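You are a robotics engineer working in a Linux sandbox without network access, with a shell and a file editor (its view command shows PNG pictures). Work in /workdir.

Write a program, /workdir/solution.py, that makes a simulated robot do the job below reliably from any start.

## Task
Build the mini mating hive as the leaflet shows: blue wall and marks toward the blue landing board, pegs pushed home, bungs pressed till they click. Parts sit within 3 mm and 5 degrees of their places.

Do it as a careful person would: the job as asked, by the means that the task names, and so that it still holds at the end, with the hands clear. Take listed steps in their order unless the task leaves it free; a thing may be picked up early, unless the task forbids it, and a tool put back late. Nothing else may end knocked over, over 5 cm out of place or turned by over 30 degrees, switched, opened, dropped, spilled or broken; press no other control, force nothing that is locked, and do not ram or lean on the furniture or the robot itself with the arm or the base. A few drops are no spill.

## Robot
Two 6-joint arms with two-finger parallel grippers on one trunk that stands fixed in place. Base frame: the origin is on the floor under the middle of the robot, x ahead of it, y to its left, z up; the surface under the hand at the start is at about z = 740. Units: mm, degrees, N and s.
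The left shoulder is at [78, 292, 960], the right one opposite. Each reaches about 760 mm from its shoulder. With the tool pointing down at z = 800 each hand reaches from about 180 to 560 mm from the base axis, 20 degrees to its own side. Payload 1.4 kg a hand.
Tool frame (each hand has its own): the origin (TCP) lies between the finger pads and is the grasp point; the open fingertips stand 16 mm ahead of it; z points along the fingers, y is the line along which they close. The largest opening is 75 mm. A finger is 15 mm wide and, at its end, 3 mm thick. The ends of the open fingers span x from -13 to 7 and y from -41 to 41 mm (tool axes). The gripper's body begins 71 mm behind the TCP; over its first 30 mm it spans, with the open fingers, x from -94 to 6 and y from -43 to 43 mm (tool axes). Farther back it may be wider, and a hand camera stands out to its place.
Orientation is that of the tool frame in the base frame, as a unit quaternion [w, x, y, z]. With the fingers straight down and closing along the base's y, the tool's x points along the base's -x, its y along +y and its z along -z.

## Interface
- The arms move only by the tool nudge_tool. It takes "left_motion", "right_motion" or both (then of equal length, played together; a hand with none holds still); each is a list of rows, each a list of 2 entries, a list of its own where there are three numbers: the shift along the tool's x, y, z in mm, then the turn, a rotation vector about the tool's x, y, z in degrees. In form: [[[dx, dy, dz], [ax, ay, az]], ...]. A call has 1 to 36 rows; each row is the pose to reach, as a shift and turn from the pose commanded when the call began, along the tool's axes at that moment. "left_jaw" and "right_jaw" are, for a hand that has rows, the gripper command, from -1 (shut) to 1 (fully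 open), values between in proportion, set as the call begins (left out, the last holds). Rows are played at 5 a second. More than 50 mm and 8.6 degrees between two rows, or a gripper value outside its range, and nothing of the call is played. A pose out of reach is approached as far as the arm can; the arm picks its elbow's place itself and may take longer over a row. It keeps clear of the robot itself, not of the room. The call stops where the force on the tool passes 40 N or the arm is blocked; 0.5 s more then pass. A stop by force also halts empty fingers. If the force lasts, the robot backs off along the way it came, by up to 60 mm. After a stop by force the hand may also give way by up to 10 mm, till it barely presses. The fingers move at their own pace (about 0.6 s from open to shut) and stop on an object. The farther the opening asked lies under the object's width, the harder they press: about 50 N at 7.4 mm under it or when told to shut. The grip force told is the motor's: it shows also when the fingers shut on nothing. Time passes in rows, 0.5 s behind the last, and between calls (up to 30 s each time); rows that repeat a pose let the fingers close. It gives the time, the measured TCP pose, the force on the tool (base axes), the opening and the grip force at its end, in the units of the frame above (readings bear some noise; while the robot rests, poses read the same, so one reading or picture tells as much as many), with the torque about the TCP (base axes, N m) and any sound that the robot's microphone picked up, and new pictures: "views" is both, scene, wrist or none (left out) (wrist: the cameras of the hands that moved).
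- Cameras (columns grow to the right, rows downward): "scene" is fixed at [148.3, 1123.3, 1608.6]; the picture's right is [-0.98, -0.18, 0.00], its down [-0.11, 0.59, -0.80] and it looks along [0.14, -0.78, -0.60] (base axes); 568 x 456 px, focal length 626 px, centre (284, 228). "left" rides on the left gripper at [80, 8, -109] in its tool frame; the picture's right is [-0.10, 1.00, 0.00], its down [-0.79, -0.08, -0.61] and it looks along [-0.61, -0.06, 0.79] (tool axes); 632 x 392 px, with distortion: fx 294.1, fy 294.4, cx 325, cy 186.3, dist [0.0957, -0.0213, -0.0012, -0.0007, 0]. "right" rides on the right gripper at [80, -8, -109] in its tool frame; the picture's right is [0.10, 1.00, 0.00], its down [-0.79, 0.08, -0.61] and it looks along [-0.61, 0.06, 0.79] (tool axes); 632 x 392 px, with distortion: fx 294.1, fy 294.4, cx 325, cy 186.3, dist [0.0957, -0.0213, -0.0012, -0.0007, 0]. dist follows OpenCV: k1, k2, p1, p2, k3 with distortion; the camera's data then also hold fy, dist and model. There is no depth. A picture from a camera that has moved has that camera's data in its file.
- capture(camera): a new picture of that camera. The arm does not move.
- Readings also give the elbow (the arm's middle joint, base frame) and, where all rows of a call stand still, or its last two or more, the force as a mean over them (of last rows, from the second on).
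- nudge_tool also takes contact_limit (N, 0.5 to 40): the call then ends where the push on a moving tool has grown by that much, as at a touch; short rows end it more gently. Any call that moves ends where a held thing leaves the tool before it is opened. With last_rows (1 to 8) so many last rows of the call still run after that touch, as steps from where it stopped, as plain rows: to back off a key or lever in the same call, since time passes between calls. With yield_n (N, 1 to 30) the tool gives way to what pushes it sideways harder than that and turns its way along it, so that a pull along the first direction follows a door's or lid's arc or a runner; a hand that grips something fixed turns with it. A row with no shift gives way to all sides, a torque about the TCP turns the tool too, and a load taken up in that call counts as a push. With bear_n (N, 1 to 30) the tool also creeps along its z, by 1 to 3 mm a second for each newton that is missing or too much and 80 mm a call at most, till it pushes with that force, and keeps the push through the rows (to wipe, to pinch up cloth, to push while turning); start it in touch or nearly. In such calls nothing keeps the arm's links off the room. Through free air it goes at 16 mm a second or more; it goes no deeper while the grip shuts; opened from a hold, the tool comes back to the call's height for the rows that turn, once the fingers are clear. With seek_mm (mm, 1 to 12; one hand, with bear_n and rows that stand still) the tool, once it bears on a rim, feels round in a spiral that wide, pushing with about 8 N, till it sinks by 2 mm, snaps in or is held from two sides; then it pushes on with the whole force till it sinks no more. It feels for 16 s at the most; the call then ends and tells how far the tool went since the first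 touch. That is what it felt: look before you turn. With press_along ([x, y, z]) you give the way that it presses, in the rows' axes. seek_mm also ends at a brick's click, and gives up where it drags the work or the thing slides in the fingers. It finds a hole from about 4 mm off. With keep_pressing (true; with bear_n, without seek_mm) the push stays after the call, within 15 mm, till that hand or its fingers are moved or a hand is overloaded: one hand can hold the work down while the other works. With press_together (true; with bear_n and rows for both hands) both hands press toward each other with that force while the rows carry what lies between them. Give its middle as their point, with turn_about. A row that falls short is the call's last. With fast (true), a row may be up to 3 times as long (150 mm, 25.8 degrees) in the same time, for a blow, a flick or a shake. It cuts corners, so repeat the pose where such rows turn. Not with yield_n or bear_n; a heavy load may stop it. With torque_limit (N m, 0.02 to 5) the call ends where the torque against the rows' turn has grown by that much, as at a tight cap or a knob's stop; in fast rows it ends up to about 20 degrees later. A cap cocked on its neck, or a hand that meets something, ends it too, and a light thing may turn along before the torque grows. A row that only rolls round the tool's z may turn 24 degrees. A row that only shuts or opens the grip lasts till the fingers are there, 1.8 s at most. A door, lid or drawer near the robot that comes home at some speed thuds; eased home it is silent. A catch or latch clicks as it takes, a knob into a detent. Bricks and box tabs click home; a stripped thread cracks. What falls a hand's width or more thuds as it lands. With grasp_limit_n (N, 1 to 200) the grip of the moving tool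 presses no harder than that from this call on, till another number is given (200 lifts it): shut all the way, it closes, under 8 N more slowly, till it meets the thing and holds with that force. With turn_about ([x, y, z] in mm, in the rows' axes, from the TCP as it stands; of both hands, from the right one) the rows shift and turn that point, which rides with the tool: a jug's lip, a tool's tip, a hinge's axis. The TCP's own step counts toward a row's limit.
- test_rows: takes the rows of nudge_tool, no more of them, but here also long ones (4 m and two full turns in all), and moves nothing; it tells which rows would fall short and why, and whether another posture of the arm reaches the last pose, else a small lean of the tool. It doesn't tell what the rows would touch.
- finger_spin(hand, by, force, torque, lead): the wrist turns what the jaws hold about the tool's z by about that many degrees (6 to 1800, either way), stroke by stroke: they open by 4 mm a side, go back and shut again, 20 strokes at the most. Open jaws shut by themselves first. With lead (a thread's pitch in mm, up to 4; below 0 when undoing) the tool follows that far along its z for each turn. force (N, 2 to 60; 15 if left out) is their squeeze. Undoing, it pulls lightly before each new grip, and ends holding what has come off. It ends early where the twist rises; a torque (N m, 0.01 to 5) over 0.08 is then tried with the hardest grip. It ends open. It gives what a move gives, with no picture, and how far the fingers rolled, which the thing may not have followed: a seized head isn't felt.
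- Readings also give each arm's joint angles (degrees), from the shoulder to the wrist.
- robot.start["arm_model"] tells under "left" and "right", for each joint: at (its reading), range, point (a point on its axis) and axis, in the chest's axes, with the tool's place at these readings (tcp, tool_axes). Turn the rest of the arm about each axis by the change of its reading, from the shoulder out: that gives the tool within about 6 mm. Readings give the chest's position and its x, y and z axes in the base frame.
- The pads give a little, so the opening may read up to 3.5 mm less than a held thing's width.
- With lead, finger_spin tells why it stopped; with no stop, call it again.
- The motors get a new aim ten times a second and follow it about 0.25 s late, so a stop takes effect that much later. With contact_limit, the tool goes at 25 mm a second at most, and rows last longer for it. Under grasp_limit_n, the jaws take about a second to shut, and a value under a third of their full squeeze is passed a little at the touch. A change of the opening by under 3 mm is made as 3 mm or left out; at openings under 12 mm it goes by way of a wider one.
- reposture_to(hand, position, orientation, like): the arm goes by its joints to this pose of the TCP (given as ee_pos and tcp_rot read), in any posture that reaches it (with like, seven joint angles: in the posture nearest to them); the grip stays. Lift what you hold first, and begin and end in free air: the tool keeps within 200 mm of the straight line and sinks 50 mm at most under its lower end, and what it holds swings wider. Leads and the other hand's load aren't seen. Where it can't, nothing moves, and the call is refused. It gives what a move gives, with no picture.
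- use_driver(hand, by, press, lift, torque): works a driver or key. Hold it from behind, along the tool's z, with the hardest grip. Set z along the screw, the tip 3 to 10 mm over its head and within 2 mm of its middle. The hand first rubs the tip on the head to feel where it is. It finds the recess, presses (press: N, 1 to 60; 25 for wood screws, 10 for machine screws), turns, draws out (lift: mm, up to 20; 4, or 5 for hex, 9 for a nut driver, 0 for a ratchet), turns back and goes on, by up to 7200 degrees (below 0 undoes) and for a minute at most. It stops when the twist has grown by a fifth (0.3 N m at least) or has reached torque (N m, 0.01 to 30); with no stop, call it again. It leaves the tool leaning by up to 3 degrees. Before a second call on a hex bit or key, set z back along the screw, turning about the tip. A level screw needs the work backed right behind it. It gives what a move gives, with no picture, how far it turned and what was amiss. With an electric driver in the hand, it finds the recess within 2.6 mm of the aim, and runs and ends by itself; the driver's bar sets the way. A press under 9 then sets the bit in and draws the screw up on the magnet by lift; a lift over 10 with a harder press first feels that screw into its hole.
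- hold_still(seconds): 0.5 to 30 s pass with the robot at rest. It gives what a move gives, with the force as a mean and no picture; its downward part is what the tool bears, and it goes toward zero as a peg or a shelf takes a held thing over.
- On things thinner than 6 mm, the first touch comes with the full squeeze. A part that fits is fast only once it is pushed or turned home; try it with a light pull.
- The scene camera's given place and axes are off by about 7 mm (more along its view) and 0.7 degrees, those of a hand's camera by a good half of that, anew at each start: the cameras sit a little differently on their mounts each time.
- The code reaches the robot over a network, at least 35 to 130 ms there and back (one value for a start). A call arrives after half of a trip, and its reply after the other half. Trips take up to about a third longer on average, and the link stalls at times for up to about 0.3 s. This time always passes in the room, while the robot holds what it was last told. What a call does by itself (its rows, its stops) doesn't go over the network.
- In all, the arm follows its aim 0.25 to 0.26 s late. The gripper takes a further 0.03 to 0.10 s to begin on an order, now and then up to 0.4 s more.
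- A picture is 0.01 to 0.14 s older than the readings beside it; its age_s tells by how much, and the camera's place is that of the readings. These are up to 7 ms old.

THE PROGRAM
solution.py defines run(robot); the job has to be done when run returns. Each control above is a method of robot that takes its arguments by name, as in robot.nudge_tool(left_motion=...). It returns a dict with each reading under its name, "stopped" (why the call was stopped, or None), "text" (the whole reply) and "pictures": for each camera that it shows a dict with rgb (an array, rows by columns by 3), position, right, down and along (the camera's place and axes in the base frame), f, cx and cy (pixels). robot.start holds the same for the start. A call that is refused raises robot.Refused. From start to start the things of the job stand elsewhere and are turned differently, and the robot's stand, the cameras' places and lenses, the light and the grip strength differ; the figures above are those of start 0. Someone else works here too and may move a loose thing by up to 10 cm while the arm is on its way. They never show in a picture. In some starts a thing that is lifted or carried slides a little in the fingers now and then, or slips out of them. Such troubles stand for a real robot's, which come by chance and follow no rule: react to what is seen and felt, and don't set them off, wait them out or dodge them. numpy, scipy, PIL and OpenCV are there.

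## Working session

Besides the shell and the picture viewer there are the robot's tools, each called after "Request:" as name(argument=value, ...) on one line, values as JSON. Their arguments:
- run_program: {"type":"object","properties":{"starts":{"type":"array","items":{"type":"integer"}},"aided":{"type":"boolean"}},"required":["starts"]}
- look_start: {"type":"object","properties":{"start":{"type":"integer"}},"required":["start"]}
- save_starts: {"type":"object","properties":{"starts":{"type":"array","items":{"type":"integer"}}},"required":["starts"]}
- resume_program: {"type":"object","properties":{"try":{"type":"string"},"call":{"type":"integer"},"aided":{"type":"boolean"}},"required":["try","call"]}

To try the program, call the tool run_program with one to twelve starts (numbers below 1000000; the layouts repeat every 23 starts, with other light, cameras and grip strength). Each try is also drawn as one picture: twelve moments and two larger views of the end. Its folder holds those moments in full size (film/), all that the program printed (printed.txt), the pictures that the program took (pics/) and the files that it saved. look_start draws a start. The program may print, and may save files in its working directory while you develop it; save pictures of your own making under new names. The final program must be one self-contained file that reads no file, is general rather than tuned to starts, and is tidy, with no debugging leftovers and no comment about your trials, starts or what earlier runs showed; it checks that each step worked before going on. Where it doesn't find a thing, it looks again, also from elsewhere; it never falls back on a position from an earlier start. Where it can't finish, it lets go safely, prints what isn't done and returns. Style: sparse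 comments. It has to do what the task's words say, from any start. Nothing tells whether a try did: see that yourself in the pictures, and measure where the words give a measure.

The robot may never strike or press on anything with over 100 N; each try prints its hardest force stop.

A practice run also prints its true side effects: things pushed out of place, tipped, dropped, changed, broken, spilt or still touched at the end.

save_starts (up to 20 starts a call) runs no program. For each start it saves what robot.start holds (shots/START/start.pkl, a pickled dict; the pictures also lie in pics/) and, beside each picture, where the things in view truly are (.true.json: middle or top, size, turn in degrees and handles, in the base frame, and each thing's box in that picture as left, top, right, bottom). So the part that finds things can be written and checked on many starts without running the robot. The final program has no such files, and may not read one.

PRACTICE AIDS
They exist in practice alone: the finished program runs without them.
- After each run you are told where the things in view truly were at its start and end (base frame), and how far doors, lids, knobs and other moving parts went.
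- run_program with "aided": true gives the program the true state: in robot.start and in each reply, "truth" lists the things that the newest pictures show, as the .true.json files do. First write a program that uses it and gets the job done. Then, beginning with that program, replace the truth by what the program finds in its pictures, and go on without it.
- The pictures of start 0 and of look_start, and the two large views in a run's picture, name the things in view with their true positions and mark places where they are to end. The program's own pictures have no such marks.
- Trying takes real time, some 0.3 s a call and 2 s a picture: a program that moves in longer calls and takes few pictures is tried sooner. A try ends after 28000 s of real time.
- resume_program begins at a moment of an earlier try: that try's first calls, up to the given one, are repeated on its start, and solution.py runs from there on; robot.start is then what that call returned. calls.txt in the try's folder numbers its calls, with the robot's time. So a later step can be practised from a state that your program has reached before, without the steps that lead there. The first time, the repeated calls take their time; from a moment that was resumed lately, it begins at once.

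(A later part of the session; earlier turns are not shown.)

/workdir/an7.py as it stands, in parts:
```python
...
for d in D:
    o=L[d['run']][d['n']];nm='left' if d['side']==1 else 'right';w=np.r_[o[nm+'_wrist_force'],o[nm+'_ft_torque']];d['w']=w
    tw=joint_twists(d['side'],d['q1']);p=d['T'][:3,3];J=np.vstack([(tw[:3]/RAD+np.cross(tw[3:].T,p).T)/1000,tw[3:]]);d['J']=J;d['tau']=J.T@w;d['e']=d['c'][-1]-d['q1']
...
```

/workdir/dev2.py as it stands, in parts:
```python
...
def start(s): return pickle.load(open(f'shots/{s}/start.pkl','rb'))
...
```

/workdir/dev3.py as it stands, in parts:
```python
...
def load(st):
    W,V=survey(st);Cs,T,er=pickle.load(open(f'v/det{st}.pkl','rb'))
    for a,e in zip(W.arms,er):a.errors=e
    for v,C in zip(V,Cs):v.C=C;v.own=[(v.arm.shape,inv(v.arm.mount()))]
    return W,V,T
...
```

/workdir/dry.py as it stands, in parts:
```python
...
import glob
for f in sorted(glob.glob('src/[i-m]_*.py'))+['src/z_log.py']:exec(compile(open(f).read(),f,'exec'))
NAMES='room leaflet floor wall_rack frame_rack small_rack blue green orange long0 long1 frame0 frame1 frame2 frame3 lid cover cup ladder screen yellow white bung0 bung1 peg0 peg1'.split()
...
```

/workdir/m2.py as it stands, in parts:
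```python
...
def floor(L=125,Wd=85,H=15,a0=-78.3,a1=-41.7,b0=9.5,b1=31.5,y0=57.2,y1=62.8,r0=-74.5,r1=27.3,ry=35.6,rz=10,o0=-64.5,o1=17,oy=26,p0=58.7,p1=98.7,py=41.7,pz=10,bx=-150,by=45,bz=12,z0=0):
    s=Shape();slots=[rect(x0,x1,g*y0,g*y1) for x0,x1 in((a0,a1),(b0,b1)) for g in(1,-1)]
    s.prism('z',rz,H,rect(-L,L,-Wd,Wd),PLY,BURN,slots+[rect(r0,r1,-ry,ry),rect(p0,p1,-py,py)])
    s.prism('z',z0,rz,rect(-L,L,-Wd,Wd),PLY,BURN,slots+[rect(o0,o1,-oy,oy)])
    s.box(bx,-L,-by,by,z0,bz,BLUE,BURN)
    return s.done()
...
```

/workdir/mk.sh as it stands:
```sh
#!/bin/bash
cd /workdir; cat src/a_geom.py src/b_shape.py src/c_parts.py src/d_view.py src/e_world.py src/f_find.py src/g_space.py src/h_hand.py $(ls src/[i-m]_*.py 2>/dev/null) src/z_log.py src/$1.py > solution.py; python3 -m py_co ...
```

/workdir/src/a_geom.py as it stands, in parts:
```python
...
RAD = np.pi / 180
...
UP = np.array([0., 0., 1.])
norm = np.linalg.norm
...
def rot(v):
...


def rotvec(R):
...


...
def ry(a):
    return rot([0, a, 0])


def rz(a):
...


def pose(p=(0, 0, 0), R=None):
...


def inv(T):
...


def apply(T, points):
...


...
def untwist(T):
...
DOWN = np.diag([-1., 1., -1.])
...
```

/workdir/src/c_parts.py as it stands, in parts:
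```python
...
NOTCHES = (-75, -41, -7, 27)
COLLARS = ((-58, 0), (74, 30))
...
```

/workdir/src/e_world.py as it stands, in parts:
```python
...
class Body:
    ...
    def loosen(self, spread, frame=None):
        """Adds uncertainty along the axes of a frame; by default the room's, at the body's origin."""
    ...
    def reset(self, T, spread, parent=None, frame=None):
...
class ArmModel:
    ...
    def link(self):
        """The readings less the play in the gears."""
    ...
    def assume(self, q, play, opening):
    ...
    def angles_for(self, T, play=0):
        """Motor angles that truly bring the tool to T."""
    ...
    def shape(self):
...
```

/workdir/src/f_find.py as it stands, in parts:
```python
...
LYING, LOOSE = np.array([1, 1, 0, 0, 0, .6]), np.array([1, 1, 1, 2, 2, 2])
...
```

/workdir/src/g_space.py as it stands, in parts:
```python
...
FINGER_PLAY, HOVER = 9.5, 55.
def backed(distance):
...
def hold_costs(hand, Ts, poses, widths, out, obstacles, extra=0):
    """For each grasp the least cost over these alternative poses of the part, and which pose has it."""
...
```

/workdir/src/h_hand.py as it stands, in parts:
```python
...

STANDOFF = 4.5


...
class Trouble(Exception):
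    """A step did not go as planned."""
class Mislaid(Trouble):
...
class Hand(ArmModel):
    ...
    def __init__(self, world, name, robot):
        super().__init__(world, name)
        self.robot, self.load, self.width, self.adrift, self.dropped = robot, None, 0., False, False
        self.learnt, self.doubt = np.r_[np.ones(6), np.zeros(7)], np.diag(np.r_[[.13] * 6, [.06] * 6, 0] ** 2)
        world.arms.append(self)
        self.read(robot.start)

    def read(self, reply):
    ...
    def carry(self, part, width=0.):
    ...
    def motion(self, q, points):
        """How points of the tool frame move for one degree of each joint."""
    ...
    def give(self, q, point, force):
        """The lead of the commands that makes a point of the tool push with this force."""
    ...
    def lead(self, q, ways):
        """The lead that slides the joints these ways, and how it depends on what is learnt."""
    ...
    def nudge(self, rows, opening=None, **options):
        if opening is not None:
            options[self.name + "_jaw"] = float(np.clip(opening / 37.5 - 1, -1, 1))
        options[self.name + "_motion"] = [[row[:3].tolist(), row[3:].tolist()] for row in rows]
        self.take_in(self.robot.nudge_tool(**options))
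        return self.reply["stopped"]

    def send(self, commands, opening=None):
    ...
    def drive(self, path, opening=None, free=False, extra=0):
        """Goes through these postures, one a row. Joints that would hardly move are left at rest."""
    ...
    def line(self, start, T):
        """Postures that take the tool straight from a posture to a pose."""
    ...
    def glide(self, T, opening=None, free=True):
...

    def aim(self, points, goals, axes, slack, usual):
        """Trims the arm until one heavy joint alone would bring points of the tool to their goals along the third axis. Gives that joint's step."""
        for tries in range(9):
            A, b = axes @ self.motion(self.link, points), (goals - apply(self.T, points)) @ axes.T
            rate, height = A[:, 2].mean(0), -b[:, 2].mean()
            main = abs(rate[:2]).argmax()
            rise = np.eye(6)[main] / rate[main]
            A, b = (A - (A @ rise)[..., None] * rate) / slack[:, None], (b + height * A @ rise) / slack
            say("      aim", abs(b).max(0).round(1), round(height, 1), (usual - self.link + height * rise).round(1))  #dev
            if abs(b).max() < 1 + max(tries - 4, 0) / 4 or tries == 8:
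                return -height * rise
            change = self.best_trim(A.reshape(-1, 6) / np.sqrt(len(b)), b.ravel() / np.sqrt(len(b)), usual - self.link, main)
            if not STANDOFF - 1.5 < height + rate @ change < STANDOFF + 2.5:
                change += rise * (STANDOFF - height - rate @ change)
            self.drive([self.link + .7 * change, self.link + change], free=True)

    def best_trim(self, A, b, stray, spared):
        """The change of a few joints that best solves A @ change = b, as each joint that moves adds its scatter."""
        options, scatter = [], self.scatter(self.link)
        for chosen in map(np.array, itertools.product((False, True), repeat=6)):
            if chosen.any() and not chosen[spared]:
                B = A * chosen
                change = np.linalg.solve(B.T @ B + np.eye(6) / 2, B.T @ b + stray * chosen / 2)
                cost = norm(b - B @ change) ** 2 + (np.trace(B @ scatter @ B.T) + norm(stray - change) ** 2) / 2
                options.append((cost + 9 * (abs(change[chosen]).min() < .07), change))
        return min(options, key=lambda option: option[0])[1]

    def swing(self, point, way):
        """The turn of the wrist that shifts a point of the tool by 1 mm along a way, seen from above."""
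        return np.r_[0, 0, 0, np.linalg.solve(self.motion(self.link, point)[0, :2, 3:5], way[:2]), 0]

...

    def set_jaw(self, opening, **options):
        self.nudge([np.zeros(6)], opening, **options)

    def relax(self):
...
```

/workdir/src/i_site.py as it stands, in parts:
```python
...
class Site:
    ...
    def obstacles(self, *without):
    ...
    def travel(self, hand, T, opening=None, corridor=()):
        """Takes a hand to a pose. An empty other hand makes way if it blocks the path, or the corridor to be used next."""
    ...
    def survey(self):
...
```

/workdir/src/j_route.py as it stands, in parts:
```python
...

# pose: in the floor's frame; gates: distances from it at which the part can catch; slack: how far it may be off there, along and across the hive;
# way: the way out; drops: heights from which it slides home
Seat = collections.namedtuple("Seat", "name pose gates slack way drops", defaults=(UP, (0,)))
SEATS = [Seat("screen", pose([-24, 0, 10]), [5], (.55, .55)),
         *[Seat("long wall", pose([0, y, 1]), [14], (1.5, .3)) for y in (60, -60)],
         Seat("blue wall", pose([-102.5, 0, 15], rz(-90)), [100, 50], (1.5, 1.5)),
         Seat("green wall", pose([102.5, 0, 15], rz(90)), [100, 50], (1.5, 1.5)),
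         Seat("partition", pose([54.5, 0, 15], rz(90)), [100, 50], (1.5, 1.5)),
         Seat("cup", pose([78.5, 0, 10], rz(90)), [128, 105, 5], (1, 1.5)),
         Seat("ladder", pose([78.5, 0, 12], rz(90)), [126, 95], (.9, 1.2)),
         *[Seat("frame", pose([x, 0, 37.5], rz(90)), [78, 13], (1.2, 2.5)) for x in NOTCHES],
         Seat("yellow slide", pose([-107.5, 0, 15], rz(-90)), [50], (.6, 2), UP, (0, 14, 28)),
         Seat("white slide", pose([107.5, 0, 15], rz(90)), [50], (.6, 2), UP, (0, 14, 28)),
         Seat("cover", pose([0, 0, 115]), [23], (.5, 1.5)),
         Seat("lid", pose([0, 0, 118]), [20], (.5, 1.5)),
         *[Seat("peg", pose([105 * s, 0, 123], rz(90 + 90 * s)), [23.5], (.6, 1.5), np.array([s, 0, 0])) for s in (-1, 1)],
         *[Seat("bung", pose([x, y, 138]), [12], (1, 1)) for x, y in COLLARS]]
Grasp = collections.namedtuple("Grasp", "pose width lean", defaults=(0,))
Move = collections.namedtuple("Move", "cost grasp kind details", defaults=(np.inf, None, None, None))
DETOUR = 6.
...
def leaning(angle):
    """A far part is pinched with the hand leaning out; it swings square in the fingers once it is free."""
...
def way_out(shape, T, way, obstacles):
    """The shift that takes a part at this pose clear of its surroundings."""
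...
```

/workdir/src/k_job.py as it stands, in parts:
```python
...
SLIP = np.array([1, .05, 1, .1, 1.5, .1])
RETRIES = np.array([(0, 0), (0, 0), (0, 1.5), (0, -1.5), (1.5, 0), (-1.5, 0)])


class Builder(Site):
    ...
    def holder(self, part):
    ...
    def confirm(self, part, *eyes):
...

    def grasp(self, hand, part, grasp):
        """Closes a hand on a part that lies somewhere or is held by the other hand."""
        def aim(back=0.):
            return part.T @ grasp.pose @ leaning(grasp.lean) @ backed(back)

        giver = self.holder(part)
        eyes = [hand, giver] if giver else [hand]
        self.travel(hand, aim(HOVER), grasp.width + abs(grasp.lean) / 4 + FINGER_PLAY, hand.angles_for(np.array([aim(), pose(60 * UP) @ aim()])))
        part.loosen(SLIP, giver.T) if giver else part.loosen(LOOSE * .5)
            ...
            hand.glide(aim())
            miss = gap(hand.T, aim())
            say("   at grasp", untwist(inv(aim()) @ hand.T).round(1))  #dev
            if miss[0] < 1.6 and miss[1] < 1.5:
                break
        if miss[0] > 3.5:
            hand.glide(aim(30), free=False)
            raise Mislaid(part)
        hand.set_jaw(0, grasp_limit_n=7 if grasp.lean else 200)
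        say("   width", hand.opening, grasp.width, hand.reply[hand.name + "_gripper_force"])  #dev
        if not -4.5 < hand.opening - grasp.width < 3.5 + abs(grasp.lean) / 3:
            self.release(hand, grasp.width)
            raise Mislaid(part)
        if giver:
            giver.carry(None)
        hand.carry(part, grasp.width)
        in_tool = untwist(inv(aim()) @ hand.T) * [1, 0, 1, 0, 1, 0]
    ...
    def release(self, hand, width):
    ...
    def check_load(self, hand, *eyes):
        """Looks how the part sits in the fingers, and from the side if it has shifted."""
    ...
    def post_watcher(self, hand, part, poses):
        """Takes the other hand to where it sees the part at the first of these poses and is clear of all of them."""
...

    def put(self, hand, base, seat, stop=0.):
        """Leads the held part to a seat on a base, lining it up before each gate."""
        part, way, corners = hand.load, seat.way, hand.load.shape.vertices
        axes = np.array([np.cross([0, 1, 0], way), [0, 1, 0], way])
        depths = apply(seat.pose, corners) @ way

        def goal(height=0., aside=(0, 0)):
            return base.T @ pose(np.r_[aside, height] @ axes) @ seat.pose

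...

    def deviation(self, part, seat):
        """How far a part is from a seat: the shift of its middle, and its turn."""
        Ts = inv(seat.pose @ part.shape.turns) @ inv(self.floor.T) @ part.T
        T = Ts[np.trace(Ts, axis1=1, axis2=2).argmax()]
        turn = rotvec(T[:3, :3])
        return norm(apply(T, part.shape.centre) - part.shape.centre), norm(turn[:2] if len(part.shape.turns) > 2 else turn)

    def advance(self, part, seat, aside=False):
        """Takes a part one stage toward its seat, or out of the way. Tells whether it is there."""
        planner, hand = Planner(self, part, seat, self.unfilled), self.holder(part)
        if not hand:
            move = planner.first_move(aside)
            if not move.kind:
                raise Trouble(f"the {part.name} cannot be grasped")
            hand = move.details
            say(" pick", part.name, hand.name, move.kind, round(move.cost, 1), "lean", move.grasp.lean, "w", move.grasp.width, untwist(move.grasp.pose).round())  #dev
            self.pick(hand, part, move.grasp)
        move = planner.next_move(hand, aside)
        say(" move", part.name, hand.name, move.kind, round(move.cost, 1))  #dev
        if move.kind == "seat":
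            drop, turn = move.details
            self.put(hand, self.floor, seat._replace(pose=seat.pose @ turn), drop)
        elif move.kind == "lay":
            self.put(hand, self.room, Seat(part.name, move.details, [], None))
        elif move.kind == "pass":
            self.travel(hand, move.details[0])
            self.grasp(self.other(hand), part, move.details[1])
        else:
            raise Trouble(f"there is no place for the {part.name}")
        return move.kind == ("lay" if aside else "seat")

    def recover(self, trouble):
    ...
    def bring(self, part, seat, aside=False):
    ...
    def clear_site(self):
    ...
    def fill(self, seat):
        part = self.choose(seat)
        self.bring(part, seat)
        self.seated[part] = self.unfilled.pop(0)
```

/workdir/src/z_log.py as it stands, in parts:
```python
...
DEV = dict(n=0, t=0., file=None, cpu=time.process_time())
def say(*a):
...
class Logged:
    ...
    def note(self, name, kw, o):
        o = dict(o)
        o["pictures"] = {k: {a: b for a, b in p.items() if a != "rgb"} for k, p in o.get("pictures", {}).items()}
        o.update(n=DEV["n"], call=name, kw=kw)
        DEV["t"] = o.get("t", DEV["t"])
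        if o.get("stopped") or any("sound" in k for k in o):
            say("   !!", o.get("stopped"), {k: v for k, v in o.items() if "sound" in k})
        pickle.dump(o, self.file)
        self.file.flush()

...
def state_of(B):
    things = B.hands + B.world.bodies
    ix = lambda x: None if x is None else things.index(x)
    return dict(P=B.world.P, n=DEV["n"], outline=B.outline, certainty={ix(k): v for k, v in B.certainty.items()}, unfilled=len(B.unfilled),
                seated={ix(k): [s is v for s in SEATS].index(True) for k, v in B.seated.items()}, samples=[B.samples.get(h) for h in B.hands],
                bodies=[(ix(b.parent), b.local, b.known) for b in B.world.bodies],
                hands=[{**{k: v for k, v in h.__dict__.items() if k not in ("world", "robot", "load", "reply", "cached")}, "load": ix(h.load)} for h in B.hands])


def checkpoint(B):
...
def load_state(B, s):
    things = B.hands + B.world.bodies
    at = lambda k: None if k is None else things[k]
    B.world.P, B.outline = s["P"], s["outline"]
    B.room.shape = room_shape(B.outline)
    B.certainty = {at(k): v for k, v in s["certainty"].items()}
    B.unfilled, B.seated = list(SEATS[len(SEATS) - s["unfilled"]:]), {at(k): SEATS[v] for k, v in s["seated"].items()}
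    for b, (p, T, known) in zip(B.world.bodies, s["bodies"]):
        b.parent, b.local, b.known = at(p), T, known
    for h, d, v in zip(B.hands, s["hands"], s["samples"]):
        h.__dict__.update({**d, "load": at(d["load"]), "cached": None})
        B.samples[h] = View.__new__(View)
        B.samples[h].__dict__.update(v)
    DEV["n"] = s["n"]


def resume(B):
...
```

```bash
cd /workdir && mkdir -p old && cp -r src old/src_ctx7 && git init -q . 2>/dev/null; cat ed.py; mv src/k_job.py src/l_job.py
cat > src/k_fit.py <<'E'

# ---------------------------------------------------------------- fitting a held part

PRELOAD = 2.2


class Fitting:
    """Leads a held part to a seat on a base. A place is an offset from the seat in the base's axes; a dip lowers the +x and +y sides."""

    def __init__(self, site, hand, base, seat):
        self.site, self.hand, self.part, self.base, self.seat, self.eyes = site, hand, hand.load, base, seat, [hand]
        corners = self.part.shape.vertices
        heights = apply(seat.pose, corners)[:, 2]
        self.foot = corners[heights < heights.min() + 4.5]
        self.middle = (self.foot.min(0) + self.foot.max(0)) / 2

    def goal(self, place=np.zeros(3), dip=(0, 0)):
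        pivot = pose(apply(self.seat.pose, self.middle))
        return self.base.T @ pose(place + self.site.host_offset(self.seat)) @ pivot @ pose(R=rot([-dip[1], dip[0], 0])) @ inv(pivot) @ self.seat.pose

    def tool(self, *where):
        return self.goal(*where) @ inv(self.part.local)

    def places(self, points, T=None):
        return (apply(self.part.T if T is None else T, points) - apply(self.goal(), points)) @ self.base.T[:3, :3]

    def level(self):
        return self.places(self.foot)[:, 2].max()

    def contact(self):
        """The lowest point of the foot, in the tool's frame."""
        return apply(self.part.local, np.average(self.foot, 0, np.exp(-apply(self.part.T - pose(self.part.T[:3, 3], 0), self.foot)[:, 2])))

    def report(self, word):  #dev
        say("   " + word, round(self.level(), 1), self.places(self.middle).round(1), rotvec(self.base.T[:3, :3].T @ self.part.T[:3, :3] @ self.seat.pose[:3, :3].T).round(1), "F", self.hand.reply[self.hand.name + "_wrist_force"], "floor", self.site.floor.T[:2, 3].round(1))  #dev

    def come_down(self, place, dip, points, beyond):
        """Lines the part up just above a place. Gives the postures in which the shoulder alone takes it there and beyond."""
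        hand = self.hand
        place = place - self.places(self.foot, self.goal(dip=dip))[:, 2].min() * UP
        hand.glide(self.tool(place + STANDOFF * UP, dip), free=self.level() > max(self.seat.gates, default=0) + 9 and place[2] >= max(self.seat.gates, default=0))
        for _ in range(3):
            self.site.check_load(hand, *self.eyes)
            self.report("line")  #dev
            before = hand.link
            step = hand.aim(apply(self.part.local, points), apply(self.goal(place, dip), points), self.base.T[:3, :3].T,
                            np.r_[self.seat.slack, 1.5], hand.angles_for(self.tool(place, dip)), beyond)
            if abs(hand.link - before).max() < .15:
                break
        return hand.link + np.outer([.3, .65, 1, 1], step)

    def land(self, place, dip, points):
        self.hand.drive(self.come_down(place, dip, points, 5))
        for _ in range(3):
            self.report("land")  #dev
            if self.places(self.foot)[:, 2].min() < place[2] + .6:
                break
            self.hand.bear(self.contact(), -PRELOAD * UP)

    def sweep(self, way, end, caught=-np.inf):
        """Slides the landed part along a way until it is at the end, is held up or has dropped in."""
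        pull, direction = .6, self.base.T[:3, :3] @ way
        for _ in range(8):
            before = self.places(self.middle) @ way
            if before > end or self.level() < caught or pull > 2.2:
                break
            self.hand.bear(self.contact(), pull * direction - PRELOAD * UP, 3 * direction)
            self.report(f"sweep {way[:2]} {pull:.1f}")  #dev
            pull += .5 * (self.places(self.middle) @ way < before + 1.2)

    def enter(self, gate):
        """Passes a gate: straight, or by landing short of the opening and sliding across it."""
        hand, seat = self.hand, self.seat
        points = self.foot if gate == seat.gates[0] else self.part.shape.vertices
        for attempt in range(6):
            shy = np.array(seat.shy) if any(seat.shy) else 2.5 * (np.argsort(np.argsort(seat.slack)) == attempt % 3 - 1)
            signs = np.array([hand.rises(self.contact(), way) for way in self.base.T[:3, :2].T]) * (-1) ** (attempt // 3)
            if shy.any():
                self.land(np.r_[-signs * shy, gate], signs * seat.dip, points)
                for axis in np.flatnonzero(shy):
                    self.sweep(signs[axis] * np.eye(3)[axis], 2, gate - 3)
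                hand.glide(self.tool(np.r_[1.5 * signs * (shy > 0), max(gate - 7, -2)]), free=False)
            else:
                arc = self.come_down(gate * UP, (0, 0), points, 1.5)
                hand.drive(np.vstack([arc, hand.line(arc[-1], self.tool(max(gate - 7, -2) * UP))]))
            self.report(f"ENTER {self.part.name} {gate} try {attempt} {'ok' if self.level() < gate - 2.5 else 'no'}")  #dev
            if self.level() < gate - 2.5:
                return
            hand.glide(pose(3 * UP) @ hand.T, free=False)
        raise Trouble(f"the {self.part.name} does not go in")

    def lower(self, stop):
        hand, seat = self.hand, self.seat
        for depth in (1.5, 5):
            if self.level() > stop + 1:
                hand.glide(self.tool((stop - depth) * UP), free=False)
                self.report("lowered")  #dev
        hand.clicked = False
        for force in range(4, 33 if seat.clicks else 9, 4):
            if hand.clicked or self.level() < stop + 1.5 and not seat.clicks:
                break
            hand.bear(apply(self.part.local, self.middle), -force * UP)
            self.report(f"pressed {force}")  #dev
        if self.level() > stop + 2.5:
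            raise Trouble(f"the {self.part.name} is stuck")

    def slide_in(self):
        """Lands a peg's tip just before its hole and slides it in as far as it goes easily."""
        inward, (gate,) = -self.seat.way, self.seat.gates
        for _ in range(4):
            self.land(-(gate + 2) * inward, 2 * inward, self.foot)
            self.sweep(inward, 4 - gate)
            for short in (11, 4):
                if self.places(self.middle) @ inward > 2 - gate:
                    self.hand.glide(self.tool(-short * inward - UP), free=False)
                    self.report("slid")  #dev
            if self.places(self.middle) @ inward > 9 - gate:
                return
            self.hand.glide(self.tool(-(gate + 3) * inward + .5 * UP), free=False)
        raise Trouble("the peg does not go in")

    def run(self, stop=0.):
        site, hand, part, base, seat = self.site, self.hand, self.part, self.base, self.seat
        hover = pose(way_out(part.shape, self.goal(), base.T[:3, :3] @ seat.way, site.obstacles(part))) @ self.goal()
        site.travel(hand, hover @ inv(part.local))
        say("   q", hand.name, hand.link.round())  #dev
        part.loosen(SLIP * 2, hand.T)
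        if seat.gates:
            base.loosen(LYING * 2)
            first, halfway, last = (self.goal(height * seat.way) for height in (seat.gates[0] + 3, seat.gates[0] / 2, stop))
            self.eyes = site.post_watcher(hand, part, np.array([first, hover, halfway, last]))
        site.check_load(hand, *self.eyes)
        if seat.way[2]:
            for gate in seat.gates:
                self.enter(gate)
            self.lower(stop)
        else:
            self.slide_in()
        left_at = self.goal() if seat.way[2] else part.T
        hand.relax()
        hand.set_jaw(hand.width + FINGER_PLAY)
        hand.carry(None)
        part.reset(left_at, [1.2, 1.2, 1 + stop / 4, 1, 1, 1.5], base)
        hand.glide(hand.T @ backed(HOVER))
        base.loosen(LYING * bool(seat.gates))
        site.confirm(part, *self.eyes)
E
python3 - <<'E'
import re
def sub(f,a,b):
    s=open(f).read();assert s.count(a)==1,(f,a,s.count(a));open(f,'w').write(s.replace(a,b))
def between(f,a,b,new):
    s=open(f).read();i=s.index(a);j=s.index(b,i);open(f,'w').write(s[:i]+new+s[j:])
H,J,L='src/h_hand.py','src/j_route.py','src/l_job.py'
between(H,"    def aim(","    def best_trim",'''    def aim(self, points, goals, axes, slack, usual, beyond):
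        """Trims the arm until the shoulder alone would lower points of the tool to their goals. Gives its step to there and beyond."""
        for tries in range(9):
            A, b = axes @ self.motion(self.link, points), (goals - apply(self.T, points)) @ axes.T
            rate, height = A[:, 2].mean(0), -b[:, 2].mean()
            rise = SHOULDER / rate[1]
            A, b = (A - (A @ rise)[..., None] * rate) / slack[:, None], (b + height * A @ rise) / slack
            say("      aim", abs(b).max(0).round(1), round(height, 1), (usual - self.link + height * rise).round(1))  #dev
            if abs(b).max() < 1 + max(tries - 4, 0) / 4 or tries == 8:
                return -(height + beyond) * rise
            change = self.best_trim(A.reshape(-1, 6) / np.sqrt(len(b)), b.ravel() / np.sqrt(len(b)), usual - self.link)
            if not STANDOFF - 1.5 < height + rate @ change < STANDOFF + 2.5:
                change += rise * (STANDOFF - height - rate @ change)
            self.drive([self.link + .7 * change, self.link + change], free=True)

''')
sub(H,"stray, spared):","stray):");sub(H,"not chosen[spared]","not chosen[1]")
sub(H,"STANDOFF = 4.5\n","STANDOFF, SHOULDER = 4.5, np.eye(6)[1]\n")
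between(H,"    def swing(","    def set_jaw",'''    def swing(self, point, shift):
        """The turn of shoulder and wrist that shifts a point of the tool."""
        return np.linalg.solve(self.motion(self.link, point)[0][:, [1, 3, 4]], shift) @ np.eye(6)[[1, 3, 4]]

    def rises(self, point, way):
        """1 if swinging the wrist along this way lifts a point of the tool, -1 if it lowers it."""
        return 1 if self.swing(point, way)[1] > 0 else -1

    def bear(self, point, force, shift=np.zeros(3)):
        """Pushes with a point of the tool while shoulder and wrist shift it a little."""
        q, step = self.link, self.swing(point, shift)
        ways = np.sign(step + SHOULDER * .03)
        command = q + step + self.lead(q, ways)[0] + self.give(q, point, force)
        self.send(self.command + np.outer([.25, .45, .6, .75, .9, 1, 1], command - self.command))

''')
sub(H,'''        return self.reply["stopped"]''','''        self.clicked |= "click" in self.reply["text"]
        return self.reply["stopped"]''')
sub(H,"self.adrift, self.dropped = robot, None, 0., False, False","self.adrift, self.dropped, self.clicked = robot, None, 0., False, False, False")
between(J,"# pose: in the floor","Grasp =",'''# pose: in the floor's frame; gates: distances from it at which the part can catch; slack: how far it may be off there, along and across the hive;
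# hosts: the parts it fits into; shy, dip: how short and how tilted a snug part lands; way: the way out; drops: heights from which it slides home
Seat = collections.namedtuple("Seat", "name pose gates slack hosts shy dip way drops clicks", defaults=((), (1.5, 1.5), (), (0, 0), (0, 0), UP, (0,), False))
SIDES, ENDS = ("long wall",), ("blue wall", "green wall")
SEATS = [Seat("screen", pose([-24, 0, 10]), [5], (1, 1), shy=(2.5, 2.5), dip=(2.5, 3.5)),
         *[Seat("long wall", pose([0, y, 1]), [14], (1.5, .5), shy=(0, 1.5), dip=(0, 4)) for y in (60, -60)],
         Seat("blue wall", pose([-102.5, 0, 15], rz(-90)), [100, 50], (1.6, 1.3), SIDES),
         Seat("green wall", pose([102.5, 0, 15], rz(90)), [100, 50], (1.6, 1.3), SIDES),
         Seat("partition", pose([54.5, 0, 15], rz(90)), [100, 50], (1.6, 1.3), SIDES),
         Seat("cup", pose([78.5, 0, 10], rz(90)), [128, 105, 5], (1.2, 1.1)),
         Seat("ladder", pose([78.5, 0, 12], rz(90)), [126, 95], (.9, 1.2), ("cup",)),
         *[Seat("frame", pose([x, 0, 37.5], rz(90)), [78, 13], (1.3, 1), SIDES) for x in NOTCHES],
         Seat("yellow slide", pose([-107.5, 0, 15], rz(-90)), [50], (.6, 2), ENDS[:1], drops=(0, 14, 28)),
         Seat("white slide", pose([107.5, 0, 15], rz(90)), [50], (.6, 2), ENDS[1:], drops=(0, 14, 28)),
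         Seat("cover", pose([0, 0, 115]), [23], (1, 1.5), ENDS, (1.8, 0), (-.6, 0)),
         Seat("lid", pose([0, 0, 118]), [20], (1, 1), ENDS, (1.8, 0), (-.6, 0)),
         *[Seat("peg", pose([105 * s, 0, 123], rz(90 + 90 * s)), [23.5], (1, 1.2), (end,), way=np.array([s, 0, 0])) for s, end in zip((-1, 1), ENDS)],
         *[Seat("bung", pose([x, y, 138]), [12], (1.1, 1.1), ("cover",), clicks=True) for x, y in COLLARS]]
''')
between(L,"    def put(","    def deviation",'''    def pinch_home(self, peg, seat):
        """Squeezes a peg's head against the tongue that it goes through."""
        def tongue():
            return self.floor.T @ pose(self.host_offset(seat)) @ seat.pose

        width = 5 - apply(inv(tongue()) @ peg.T, [-15.5, 0, 0])[0]
        poses = np.array([pose([5 - width / 2, 0, 7.3 + 6 * abs(np.sin(tilt * RAD))], rz(turn) @ ry(tilt) @ DOWN) @ backed(16)
                          for turn in (90, -90) for tilt in range(-45, 46, 15)])
        costs = np.array([hold_costs(hand, tongue()[None], poses, np.full(len(poses), width), 0 * UP, self.obstacles())[0] + 3 + 3 * poses[:, 2, 2]
                          for hand in self.hands])
        if not np.isfinite(costs.min()):
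            raise Trouble("the peg cannot be pinched")
        hand, chosen = self.hands[costs.min(1).argmin()], poses[costs.min(0).argmin()]
        self.reach(hand, lambda: tongue() @ chosen, width + FINGER_PLAY, peg, [hand])
        hand.set_jaw(0, grasp_limit_n=200)
        hand.set_jaw(0)
        span = hand.opening
        say("   pinched", round(width, 1), span)  #dev
        peg.reset(tongue() @ pose([min(20 - span, 0), 0, 0]), [1, 1, 1, 1, 1, 1.5], self.floor)
        self.release(hand, span)
        self.confirm(peg, hand)

    def host_offset(self, seat):
        """How far the parts that a seat fits into stand off their own places, at its mouth."""
        mouth = seat.pose[:3, 3] + max(seat.gates, default=0) * seat.way
        shifts = [apply(part.local @ inv(home), mouth) - mouth for part, home in self.seated.items() if part.name in seat.hosts]
        return np.mean(shifts, 0) * [1, 1, 0] if shifts else np.zeros(3)

    def nearest_home(self, part, seat):
        homes = seat.pose @ part.shape.turns
        return homes[np.trace(inv(self.floor.T @ homes) @ part.T, axis1=1, axis2=2).argmax()]

''')
sub(L,'''        Ts = inv(seat.pose @ part.shape.turns) @ inv(self.floor.T) @ part.T
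        T = Ts[np.trace(Ts, axis1=1, axis2=2).argmax()]
''','''        T = inv(self.floor.T @ self.nearest_home(part, seat)) @ part.T
''')
sub(L,"            self.put(hand, self.floor, seat._replace(pose=seat.pose @ turn), drop)\n","            Fitting(self, hand, self.floor, seat._replace(pose=seat.pose @ turn)).run(drop)\n            if part.name == \"peg\":\n                self.pinch_home(part, seat)\n")
sub(L,"self.put(hand, self.room, Seat(part.name, move.details, [], None))","Fitting(self, hand, self.room, Seat(part.name, move.details)).run()")
sub(L,"self.seated[part] = self.unfilled.pop(0)","self.seated[part] = self.nearest_home(part, self.unfilled.pop(0))")
sub(L,"RETRIES = np.array([(0, 0), (0, 0), (0, 1.5), (0, -1.5), (1.5, 0), (-1.5, 0)])\n","")
between(L,"    def grasp(","        hand.set_jaw(0, grasp_limit_n=7",'''    def reach(self, hand, aim, opening, part, eyes):
        """Brings the open fingers round a part; aim gives the tool's pose as the part is now thought to lie."""
        giver = self.holder(part)
        self.travel(hand, aim() @ backed(HOVER), opening, hand.angles_for(np.array([aim(), pose(60 * UP) @ aim()])))
        part.loosen(SLIP, giver.T) if giver else (self.floor if part.parent is self.floor else part).loosen(LOOSE * .5)
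        self.confirm(part, *eyes)
        for _ in range(3):
            hand.glide(aim() @ backed(28))
            self.confirm(part, *eyes)
            for _ in range(3):
                hand.glide(aim())
                miss = untwist(inv(aim()) @ hand.T)
                say("   at grasp", miss.round(1))  #dev
                if norm(miss[:3]) < 1.7 and norm(miss[3:]) < 1.5 or miss[2] < -5:
                    break
            if norm(miss[:3]) < 3.5:
                return
        hand.glide(aim() @ backed(HOVER), free=False)
        raise Mislaid(part)

    def grasp(self, hand, part, grasp):
        """Closes a hand on a part that lies somewhere or is held by the other hand."""
        def aim():
            return part.T @ grasp.pose @ leaning(grasp.lean)

        giver = self.holder(part)
        self.reach(hand, aim, grasp.width + abs(grasp.lean) / 4 + FINGER_PLAY, part, [hand, giver] if giver else [hand])
''')
Z='src/z_log.py'
sub(Z,"{ix(k): [s is v for s in SEATS].index(True) for k, v in B.seated.items()}","{ix(k): v for k, v in B.seated.items()}")
sub(Z,"{at(k): SEATS[v] for k, v in s[\"seated\"].items()}","{at(k): v for k, v in s[\"seated\"].items()}")
sub(Z,'''if o.get("stopped") or any("sound" in k for k in o):
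            say("   !!", o.get("stopped"), {k: v for k, v in o.items() if "sound" in k})''','''text = o.get("text", "")
        extra = [l for l in text.split("\\n") if l and not l.startswith(("t: ", "left_", "right_", "chest ", "The pic", "Picture", "pictures"))]
        if o.get("stopped") or extra and name != "start":
            say("   !!", o.get("stopped"), str(extra)[:300])''')
E
cat dry.py | head -60; python3 - <<'E'
import pickle
f=open('/workdir/runs/021_start14/log.pk','rb');S=set()
try:
    while 1:
        o=pickle.load(f)
        for l in o['text'].split('\n'):
            if not l.startswith(("t: ","left_","right_","chest ")):S.add(l[:110])
except EOFError:pass
print(len(S),list(S)[:8])
E
```

```text
def sub(f,a,b,n=1):
    f='/workdir/'+(f if '.' in f else [x for x in __import__('glob').glob('src/'+f+'_*.py',root_dir='/workdir') if 'param' not in x][0])
    s=open(f).read();assert s.count(a)>=1,(f,a);assert n!=1 or s.count(a)==1,('many',f,a);open(f,'w').write(s.replace(a,b))
import os,sys;os.environ['OPENBLAS_NUM_THREADS']='1'
exec(open('dev3.py').read())
import glob
for f in sorted(glob.glob('src/[i-m]_*.py'))+['src/z_log.py']:exec(compile(open(f).read(),f,'exec'))
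NAMES='room leaflet floor wall_rack frame_rack small_rack blue green orange long0 long1 frame0 frame1 frame2 frame3 lid cover cup ladder screen yellow white bung0 bung1 peg0 peg1'.split()
class Fake:
    def __init__(s,st):s.start=start(st)
class Refused(Exception):pass
Fake.Refused=Refused
def nudge(self,rows,opening=None,**k):
    DEV['n']+=1;DEV['t']+=.6+.2*len(rows)
    self.assume(self.q,np.zeros(6),self.opening if opening is None else (opening or self.expect));self.posture=(self.q,self.play,self.opening);self.reply={**self.reply,'stopped':None}
def send(self,commands,opening=None):
    if not np.isfinite(commands).all():raise Trouble('a pose is out of reach')
    q=self.link;n=np.linalg.cholesky(self.scatter(q))@rng.normal(size=6)*NOISE;z=self.lead(q,np.zeros(6))[0]
    for c in commands:
        z=self.lead(c,np.zeros(6))[0];b=self.lead(c,np.ones(6))[0]-z;q=np.clip(q,c+n-z-b,c+n-z+b)
    self.command=commands[-1];self.assume(q,np.zeros(6),self.opening);self.nudge(commands,opening)
NOISE=.7
Hand.nudge=nudge;Hand.send=send
class Dry(Builder):
    def photograph(s,*h):DEV['t']+=.7;DEV['pics']=DEV.get('pics',0)+len(h);return []
    def study(s,v):return collections.defaultdict(lambda:.9)
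    def search(s,b,*a,**k):b.known=True;return True
    def grasp(s,hand,part,g):hand.expect=g.width;return super().grasp(hand,part,g)
def dry(st):
    W,V,T=load(st);B=Dry(Fake(st));DEV.update(file=None,path=f'v/dry{st}.txt',n=0,t=0,pics=0)
    for h,a in zip(B.hands,W.arms):h.errors=a.errors;h.cached=None;B.samples[h]=V[0 if h.side>0 else 1]
    for b,n in zip(B.world.bodies,NAMES):b.reset(T[n],LOOSE);B.certainty[b]=1
    fn=f'v/outline{st}.pkl'
    if not os.path.exists(fn):pickle.dump(Finder(W,V).table_outline(),open(fn,'wb'))
    B.outline=pickle.load(open(fn,'rb'));B.room.shape=room_shape(B.outline);return B
if __name__=='__main__':
  for st in map(int,sys.argv[1:]):
    B=dry(st);t=time.time()
    try:B.clear_site()
    except Trouble as e:say('FAIL',e)
    for seat in SEATS:
        try:B.fill(seat)
        except Trouble as e:
            say('FAIL',e);p=B.choose(seat)
            for h in B.hands:h.carry(None)
            p.reset(B.floor.T@seat.pose,LOOSE,B.floor);B.seated[p]=B.unfilled.pop(0)
    out=[]
    for l in open(f'v/dry{st}.txt'):
        w=l.split()[2:]
        if w[0]=='aside':out.append('ASIDE')
        if w[0]=='pick':i=w.index('lean');out.append(f"{w[1][:3]}:{w[i-3][0].upper()}{float(w[i-1]):.0f}"+(f"/{w[i+1]}" if w[i+1]!='0' else ''))
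        if w[0]=='move' and w[-2]!='seat':out[-1]+='>'+w[-2]
        if w[0]=='TROUBLE':out.append('T('+l.split("('")[-1][4:-3][:28]+')')
        if w[0]=='FAIL':out.append('**FAIL')
    print(st,f"cpu{time.time()-t:.0f} t{DEV['t']:.0f} pics{DEV['pics']}",' '.join(k+(f'x{n}' if n>1 else '') for k,g in itertools.groupby(out) for n in [len(list(g))]),flush=True)
29 ["right joints allow a turn about the tool's z of: [0.0, -80.0]", "left joints allow a turn about the tool's z of: [210.0, -40.0]", "left joints allow a turn about the tool's z of: [50.0, -20.0]", "left joints allow a turn about the tool's z of: [100.0, -140.0]", "right joints allow a turn about the tool's z of: [160.0, -80.0]", 'the right tool went since the first touch: [0.1, -2.9, -2.1]', "right joints allow a turn about the tool's z of: [140.0, -20.0]", 'the right tool went since the first touch: [-0.7, 3.8, -0.7]']
```

```bash
cd /workdir && python3 - <<'E'
from ed import sub
sub('k',"np.exp(-apply(self.part.T - pose(self.part.T[:3, 3], 0), self.foot)[:, 2])","np.exp(-self.foot @ self.part.T[2, :3])")
sub('z','"left_", "right_", "chest ", "The pic", "Picture", "pictures"','"left_", "right_", "chest ", "left joints", "right joints"')
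sub('dry.py',"    def grasp(s,hand,part,g)","    def pinch_home(s,peg,seat):\n        for h in s.hands:h.expect=20\n        return super().pinch_home(peg,seat)\n    def grasp(s,hand,part,g)")
sub('dry.py',"B.seated[p]=B.unfilled.pop(0)","B.seated[p]=B.unfilled.pop(0).pose")
sub('dry.py',"self.reply={**self.reply,'stopped':None}","self.reply={**self.reply,'stopped':None};self.clicked=True")
sub('dry.py',"    self.command=commands[-1];self.assume","    p=self.load\n    if p is not None and FIT and FIT[0].part is p:\n        self.assume(q,np.zeros(6),self.opening);l=FIT[0].level()\n        if l<0 and abs(FIT[0].places(FIT[0].middle)[:2]).max()<40:q=self.angles_for(pose(-l*UP)@self.T)\n    self.command=commands[-1];self.assume")
sub('dry.py',"NOISE=.7","NOISE=.7;FIT=[];run0=Fitting.run\ndef run1(s,*a):\n    FIT[:]=[s]\n    try:return run0(s,*a)\n    finally:FIT[:]=[]\nFitting.run=run1")
E
cat > src/t13.py <<'E'

SKIP = ()
def dev_build(B):
    if len(B.unfilled) == len(SEATS):
        try: B.clear_site()
        except Trouble as e: say("FAIL clear", e)
        checkpoint(B)
    failed = []
    while B.unfilled:
        seat = B.unfilled[0]
        if seat.name in SKIP:
            B.unfilled.pop(0); continue
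        try:
            B.fill(seat); say("DONE", seat.name); checkpoint(B)
        except Trouble as e:
            say("FAIL", seat.name, e); failed.append(seat.name)
            if "wall" in seat.name or len(failed) > 3: break
            for h in B.hands:
                if h.load:
                    try: B.recover(None); B.bring(h.load, seat, True)
                    except Trouble as e: say("FAIL aside", e); return failed
            B.unfilled.pop(0)
    return failed
def run(robot):
    B = Builder(Logged(robot)); failed = None
    try:
        if robot.start["t"] > 5: resume(B)
        else: B.survey(); checkpoint(B)
        failed = dev_build(B)
    except Exception as e:
        say(traceback.format_exc()); print(repr(e))
    print("seated", len(B.seated), "failed", failed, "cpu", round(time.process_time()))
E
python3 dry.py 0 & python3 dry.py 3; wait; grep -v "aim\|in hand\|line\|at grasp" v/dry0.txt | cut -c1-130 | tail -42
```

```text
3 cpu77 t1472 pics386 ASIDE bun:R25>lay ASIDE whi:L14>lay ASIDE yel:R12>lay scr:L1 lon:L1x2 blu:L1 gre:L1 par:L1 cup:R11>lay cup:L2 lad:R2 fra:R3 fra:R2 fra:R1x2 yel:R4 whi:L5 cov:L2 lid:L0 peg:L8>lay peg:L1 T(peg cannot be pinched) peg:L1 T(peg cannot be pinched) peg:L1 T(peg cannot be pinched) peg:L1 T(peg cannot be pinched) peg:L1 T(peg cannot be pinched) peg:L1 T(peg cannot be pinched) peg:L1 **FAIL peg:L3 T(peg cannot be pinched) peg:L2 T(peg cannot be pinched) peg:L2 T(peg cannot be pinched) peg:L2 T(peg cannot be pinched) peg:L2 T(peg cannot be pinched) peg:L2 T(peg cannot be pinched) peg:L2 T(peg cannot be pinched) peg:L2 **FAIL bun:L1 bun:R9>pass
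0 cpu81 t1404 pics385 ASIDE bun:L8>lay scr:L1 lon:L1x2 blu:L1 gre:L2 par:L1 cup:R3 lad:R2 fra:R2x3 fra:R5/8 yel:L4 whi:L13/-8>pass cov:L2 lid:L1 peg:L6/8 T(peg cannot be pinched) peg:L1 T(peg cannot be pinched) peg:L1 T(peg cannot be pinched) peg:L1 T(peg cannot be pinched) peg:L1 T(peg cannot be pinched) peg:L1 T(peg cannot be pinched) peg:L1 T(peg cannot be pinched) peg:L1 **FAIL peg:L10>lay peg:L2 T(peg cannot be pinched) peg:L2 T(peg cannot be pinched) peg:L2 T(peg cannot be pinched) peg:L2 T(peg cannot be pinched) peg:L2 T(peg cannot be pinched) peg:L2 T(peg cannot be pinched) peg:L2 **FAIL bun:L0 bun:L1
 511  1237    width 20.0 20.0 0.0
 512  1240  move peg left seat 0.4
 513  1242    q left [ 44.  46.  60.  55.  68. -42.]
 516  1249    land -0.0 [24.2 -1.5 -0.6] [-0.9 -1.3  0. ] F [-0.1, -0.5, 0.6] floor [398.6  65.1]
 517  1251    sweep [-1  0] 0.6 -0.0 [16.5 -3.7 -0.3] [-1.3  0.7  0.5] F [-0.1, -0.5, 0.6] floor [398.6  65.1]
 518  1253    slid -0.0 [10.7 -0.2 -0. ] [-0.1  0.   0.1] F [-0.1, -0.5, 0.6] floor [398.6  65.1]
 519  1254    slid -0.0 [ 4.6 -0.1 -0. ] [-0.2  0.1  0.1] F [-0.1, -0.5, 0.6] floor [398.6  65.1]
 522  1259  TROUBLE Trouble('the peg cannot be pinched')
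 522  1259  pick peg left seat 1.8 lean 0 w 20.0 [ -9.   0.  23. 174.   0. -47.]
 526  1267    width 20.0 20.0 0.0
 527  1270  move peg left seat 0.3
 528  1272    q left [ 45.  45.  61.  55.  68. -42.]
 532  1281    land -0.0 [24.1 -1.6 -0.7] [-0.5 -1.8 -0. ] F [-0.1, -0.5, 0.6] floor [398.6  65.1]
 533  1283    sweep [-1  0] 0.6 -0.0 [16.5 -2.8 -0.1] [-0.6  0.2  0.5] F [-0.1, -0.5, 0.6] floor [398.6  65.1]
 534  1285    slid -0.0 [10.9  0.8 -0. ] [0.1 0.1 0.1] F [-0.1, -0.5, 0.6] floor [398.6  65.1]
 535  1286    slid -0.0 [ 4.2 -1.1 -0.1] [-0.1  0.2 -0.1] F [-0.1, -0.5, 0.6] floor [398.6  65.1]
 538  1291  TROUBLE Trouble('the peg cannot be pinched')
 538  1291  pick peg left seat 1.8 lean 0 w 20.0 [ -9.   0.  23. 174.   0. -47.]
 542  1299    width 20.0 20.0 0.0
 543  1302  move peg left seat 0.3
 544  1305    q left [ 44.  46.  60.  56.  68. -42.]
 547  1311    land -0.0 [24.4 -1.2 -0.6] [-0.8 -1.4  0. ] F [-0.1, -0.5, 0.6] floor [398.6  65.1]
 548  1313    sweep [-1  0] 0.6 -0.0 [15.9 -3.8 -0.3] [-1.2  0.8  0.6] F [-0.1, -0.5, 0.6] floor [398.6  65.1]
 549  1315    slid -0.0 [10.  -0.6 -0. ] [-0.1  0.   0.1] F [-0.1, -0.5, 0.6] floor [398.6  65.1]
 550  1316    slid -0.0 [ 3.8  0.5 -0. ] [-0.  -0.   0.1] F [-0.1, -0.5, 0.6] floor [398.6  65.1]
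 553  1321 FAIL the peg could not be fitted (the peg cannot be pinched)
 553  1321  pick bung left seat 0.5 lean 0 w 33.0 [  1.   4.  13. 146. 106.  -0.]
 558  1337    width 33.0 33.0 0.0
 559  1339  move bung left seat 0.1
 560  1344    q left [ 32.  33.  77.  73.  89. -58.]
 563  1355    ENTER bung 12 try 0 ok 5.1 [-0.1  0.3  5.1] [ 0.1 -0.1 -0.1] F [-0.1, -0.5, 0.6] floor [398.6  65.1]
 564  1356    lowered -0.0 [ 0.1  0.5 -0. ] [ 0.1 -0.   0.2] F [-0.1, -0.5, 0.6] floor [398.6  65.1]
 565  1358    pressed 4 -0.0 [-1.1 -1.3 -0.1] [-0.8  0.5  0.2] F [-0.1, -0.5, 0.6] floor [398.6  65.1]
 568  1363  deviation [0. 0.] [ -0.   0.  -0.   0.   0. 108.]
 568  1363  pick bung left seat 0.9 lean 0 w 33.0 [ -0.  -1.  13. -98. 135.  13.]
 573  1379    width 33.0 33.0 0.0
 574  1381  move bung left seat 0.2
 575  1386    q left [40. 51. 45. 76. 99. 38.]
 578  1396    ENTER bung 12 try 0 ok 5.3 [-0.3 -1.3  5.3] [ 0.  -0.1  0. ] F [-0.1, -0.5, 0.6] floor [398.6  65.1]
 579  1397    lowered -0.0 [ 0.2 -0.7 -0. ] [ 0.  -0.1  0. ] F [-0.1, -0.5, 0.6] floor [398.6  65.1]
 580  1399    pressed 4 -0.0 [-1.6 -2.6 -0.2] [-1.2  0.9  0. ] F [-0.1, -0.5, 0.6] floor [398.6  65.1]
 583  1404  deviation [0. 0.] [ 0. -0. -0.  0.  0. 18.]
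```

```bash
cd /workdir && python3 - <<'E'
from ed import sub
sub('l',"0 * UP, self.obstacles())[0] + 3","0 * UP, self.obstacles(peg))[0] + 3")
sub('z','''"cpu", round(time.process_time() - DEV["cpu"]))''','''"cpu", round(time.process_time() - DEV["cpu"]), "rss", __import__("resource").getrusage(0).ru_maxrss // 1024)''')
E
cat > /tmp/m.py <<'E'
import subprocess,resource,sys
subprocess.run(['python3']+sys.argv[1:]);print('rss',resource.getrusage(resource.RUSAGE_CHILDREN).ru_maxrss//1024)
E
cat det.py | head -20; python3 /tmp/m.py dry.py 0 & python3 /tmp/m.py det.py 3 | tail -3 | cut -c1-300; wait; free -m
```

```text
exec(open('dev3.py').read())
def detect(st,verbose=True):
    W,V=survey(st);I=np.eye(4);B={};rep=[]
    for n,s in SHAPES().items():B[n]=Body(W,n,s,loose=not('rack' in n or n in('leaflet','room','floor')))
    B['room'].reset(I,np.zeros(6))
    F=B['floor'];t0=time.time()
    for cand in ((2,3,4),(13,11)):
        for i in cand:
            v=V[i];before=W.snapshot();found=distinct(Finder(W,[v],[F]).search([(F.shape,I)],np.array([150,-300,755.]),(800,500,755),ON_TABLE@pose(R=rz(-90)),8.,turn=60),F.shape,3);s=0
            for _,T in found:
                if not F.known:F.reset(T,np.array(LYING)*[99,99,0,0,0,30])
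                W.constrain(adjoint(inv(F.T))@(F.jacobian()-v.arm.jacobian(True)),untwist(inv(F.T)@T),[7,7,40,9,9,3])
                s=W.observe(v.arm,v)[F][0]
                if s>.7:break
                rep.append(f'FLOORFAIL{i}:{s:.2f}');W.restore(before)
            if s>.7:break
    for i in (2,3,4,13,11,5,14):W.recall(V[i]);W.observe(V[i].arm,V[i])
    outline=Finder(W,V).table_outline();B['room'].shape=room_shape(outline);W.outline=outline
    LOW,HIGH=np.r_[np.maximum(outline.min(0)-30,(100,-650)),741.],np.r_[np.minimum(outline.max(0),(860,720)),875.]
    again=[]
0 cpu61 t998 pics261 ASIDE bun:L8>lay scr:L1 lon:L1x2 blu:L1 gre:L2 par:L1 cup:R3 lad:R2 fra:R2x3 fra:R5/8 yel:L4 whi:L13/-8>pass cov:L2 lid:L1 peg:L6/8 peg:L10>pass bun:L0 bun:L1
rss 214
3 67 wk 76 fk 86 ld 91 cr 92 lt 0.64 0.50[-30. 203.]-91 cp 79 lr 82 sn 93 sk 81 yw 84 we 82 b0 92 b1 91 p0 80 p1 84
rss 293
               total        used        free      shared  buff/cache   available
Mem:            3984         322        3570          13         316        3662
Swap:              0           0           0
```

```bash
cd /workdir && ./mk.sh t13
```

```text
(no output)
```

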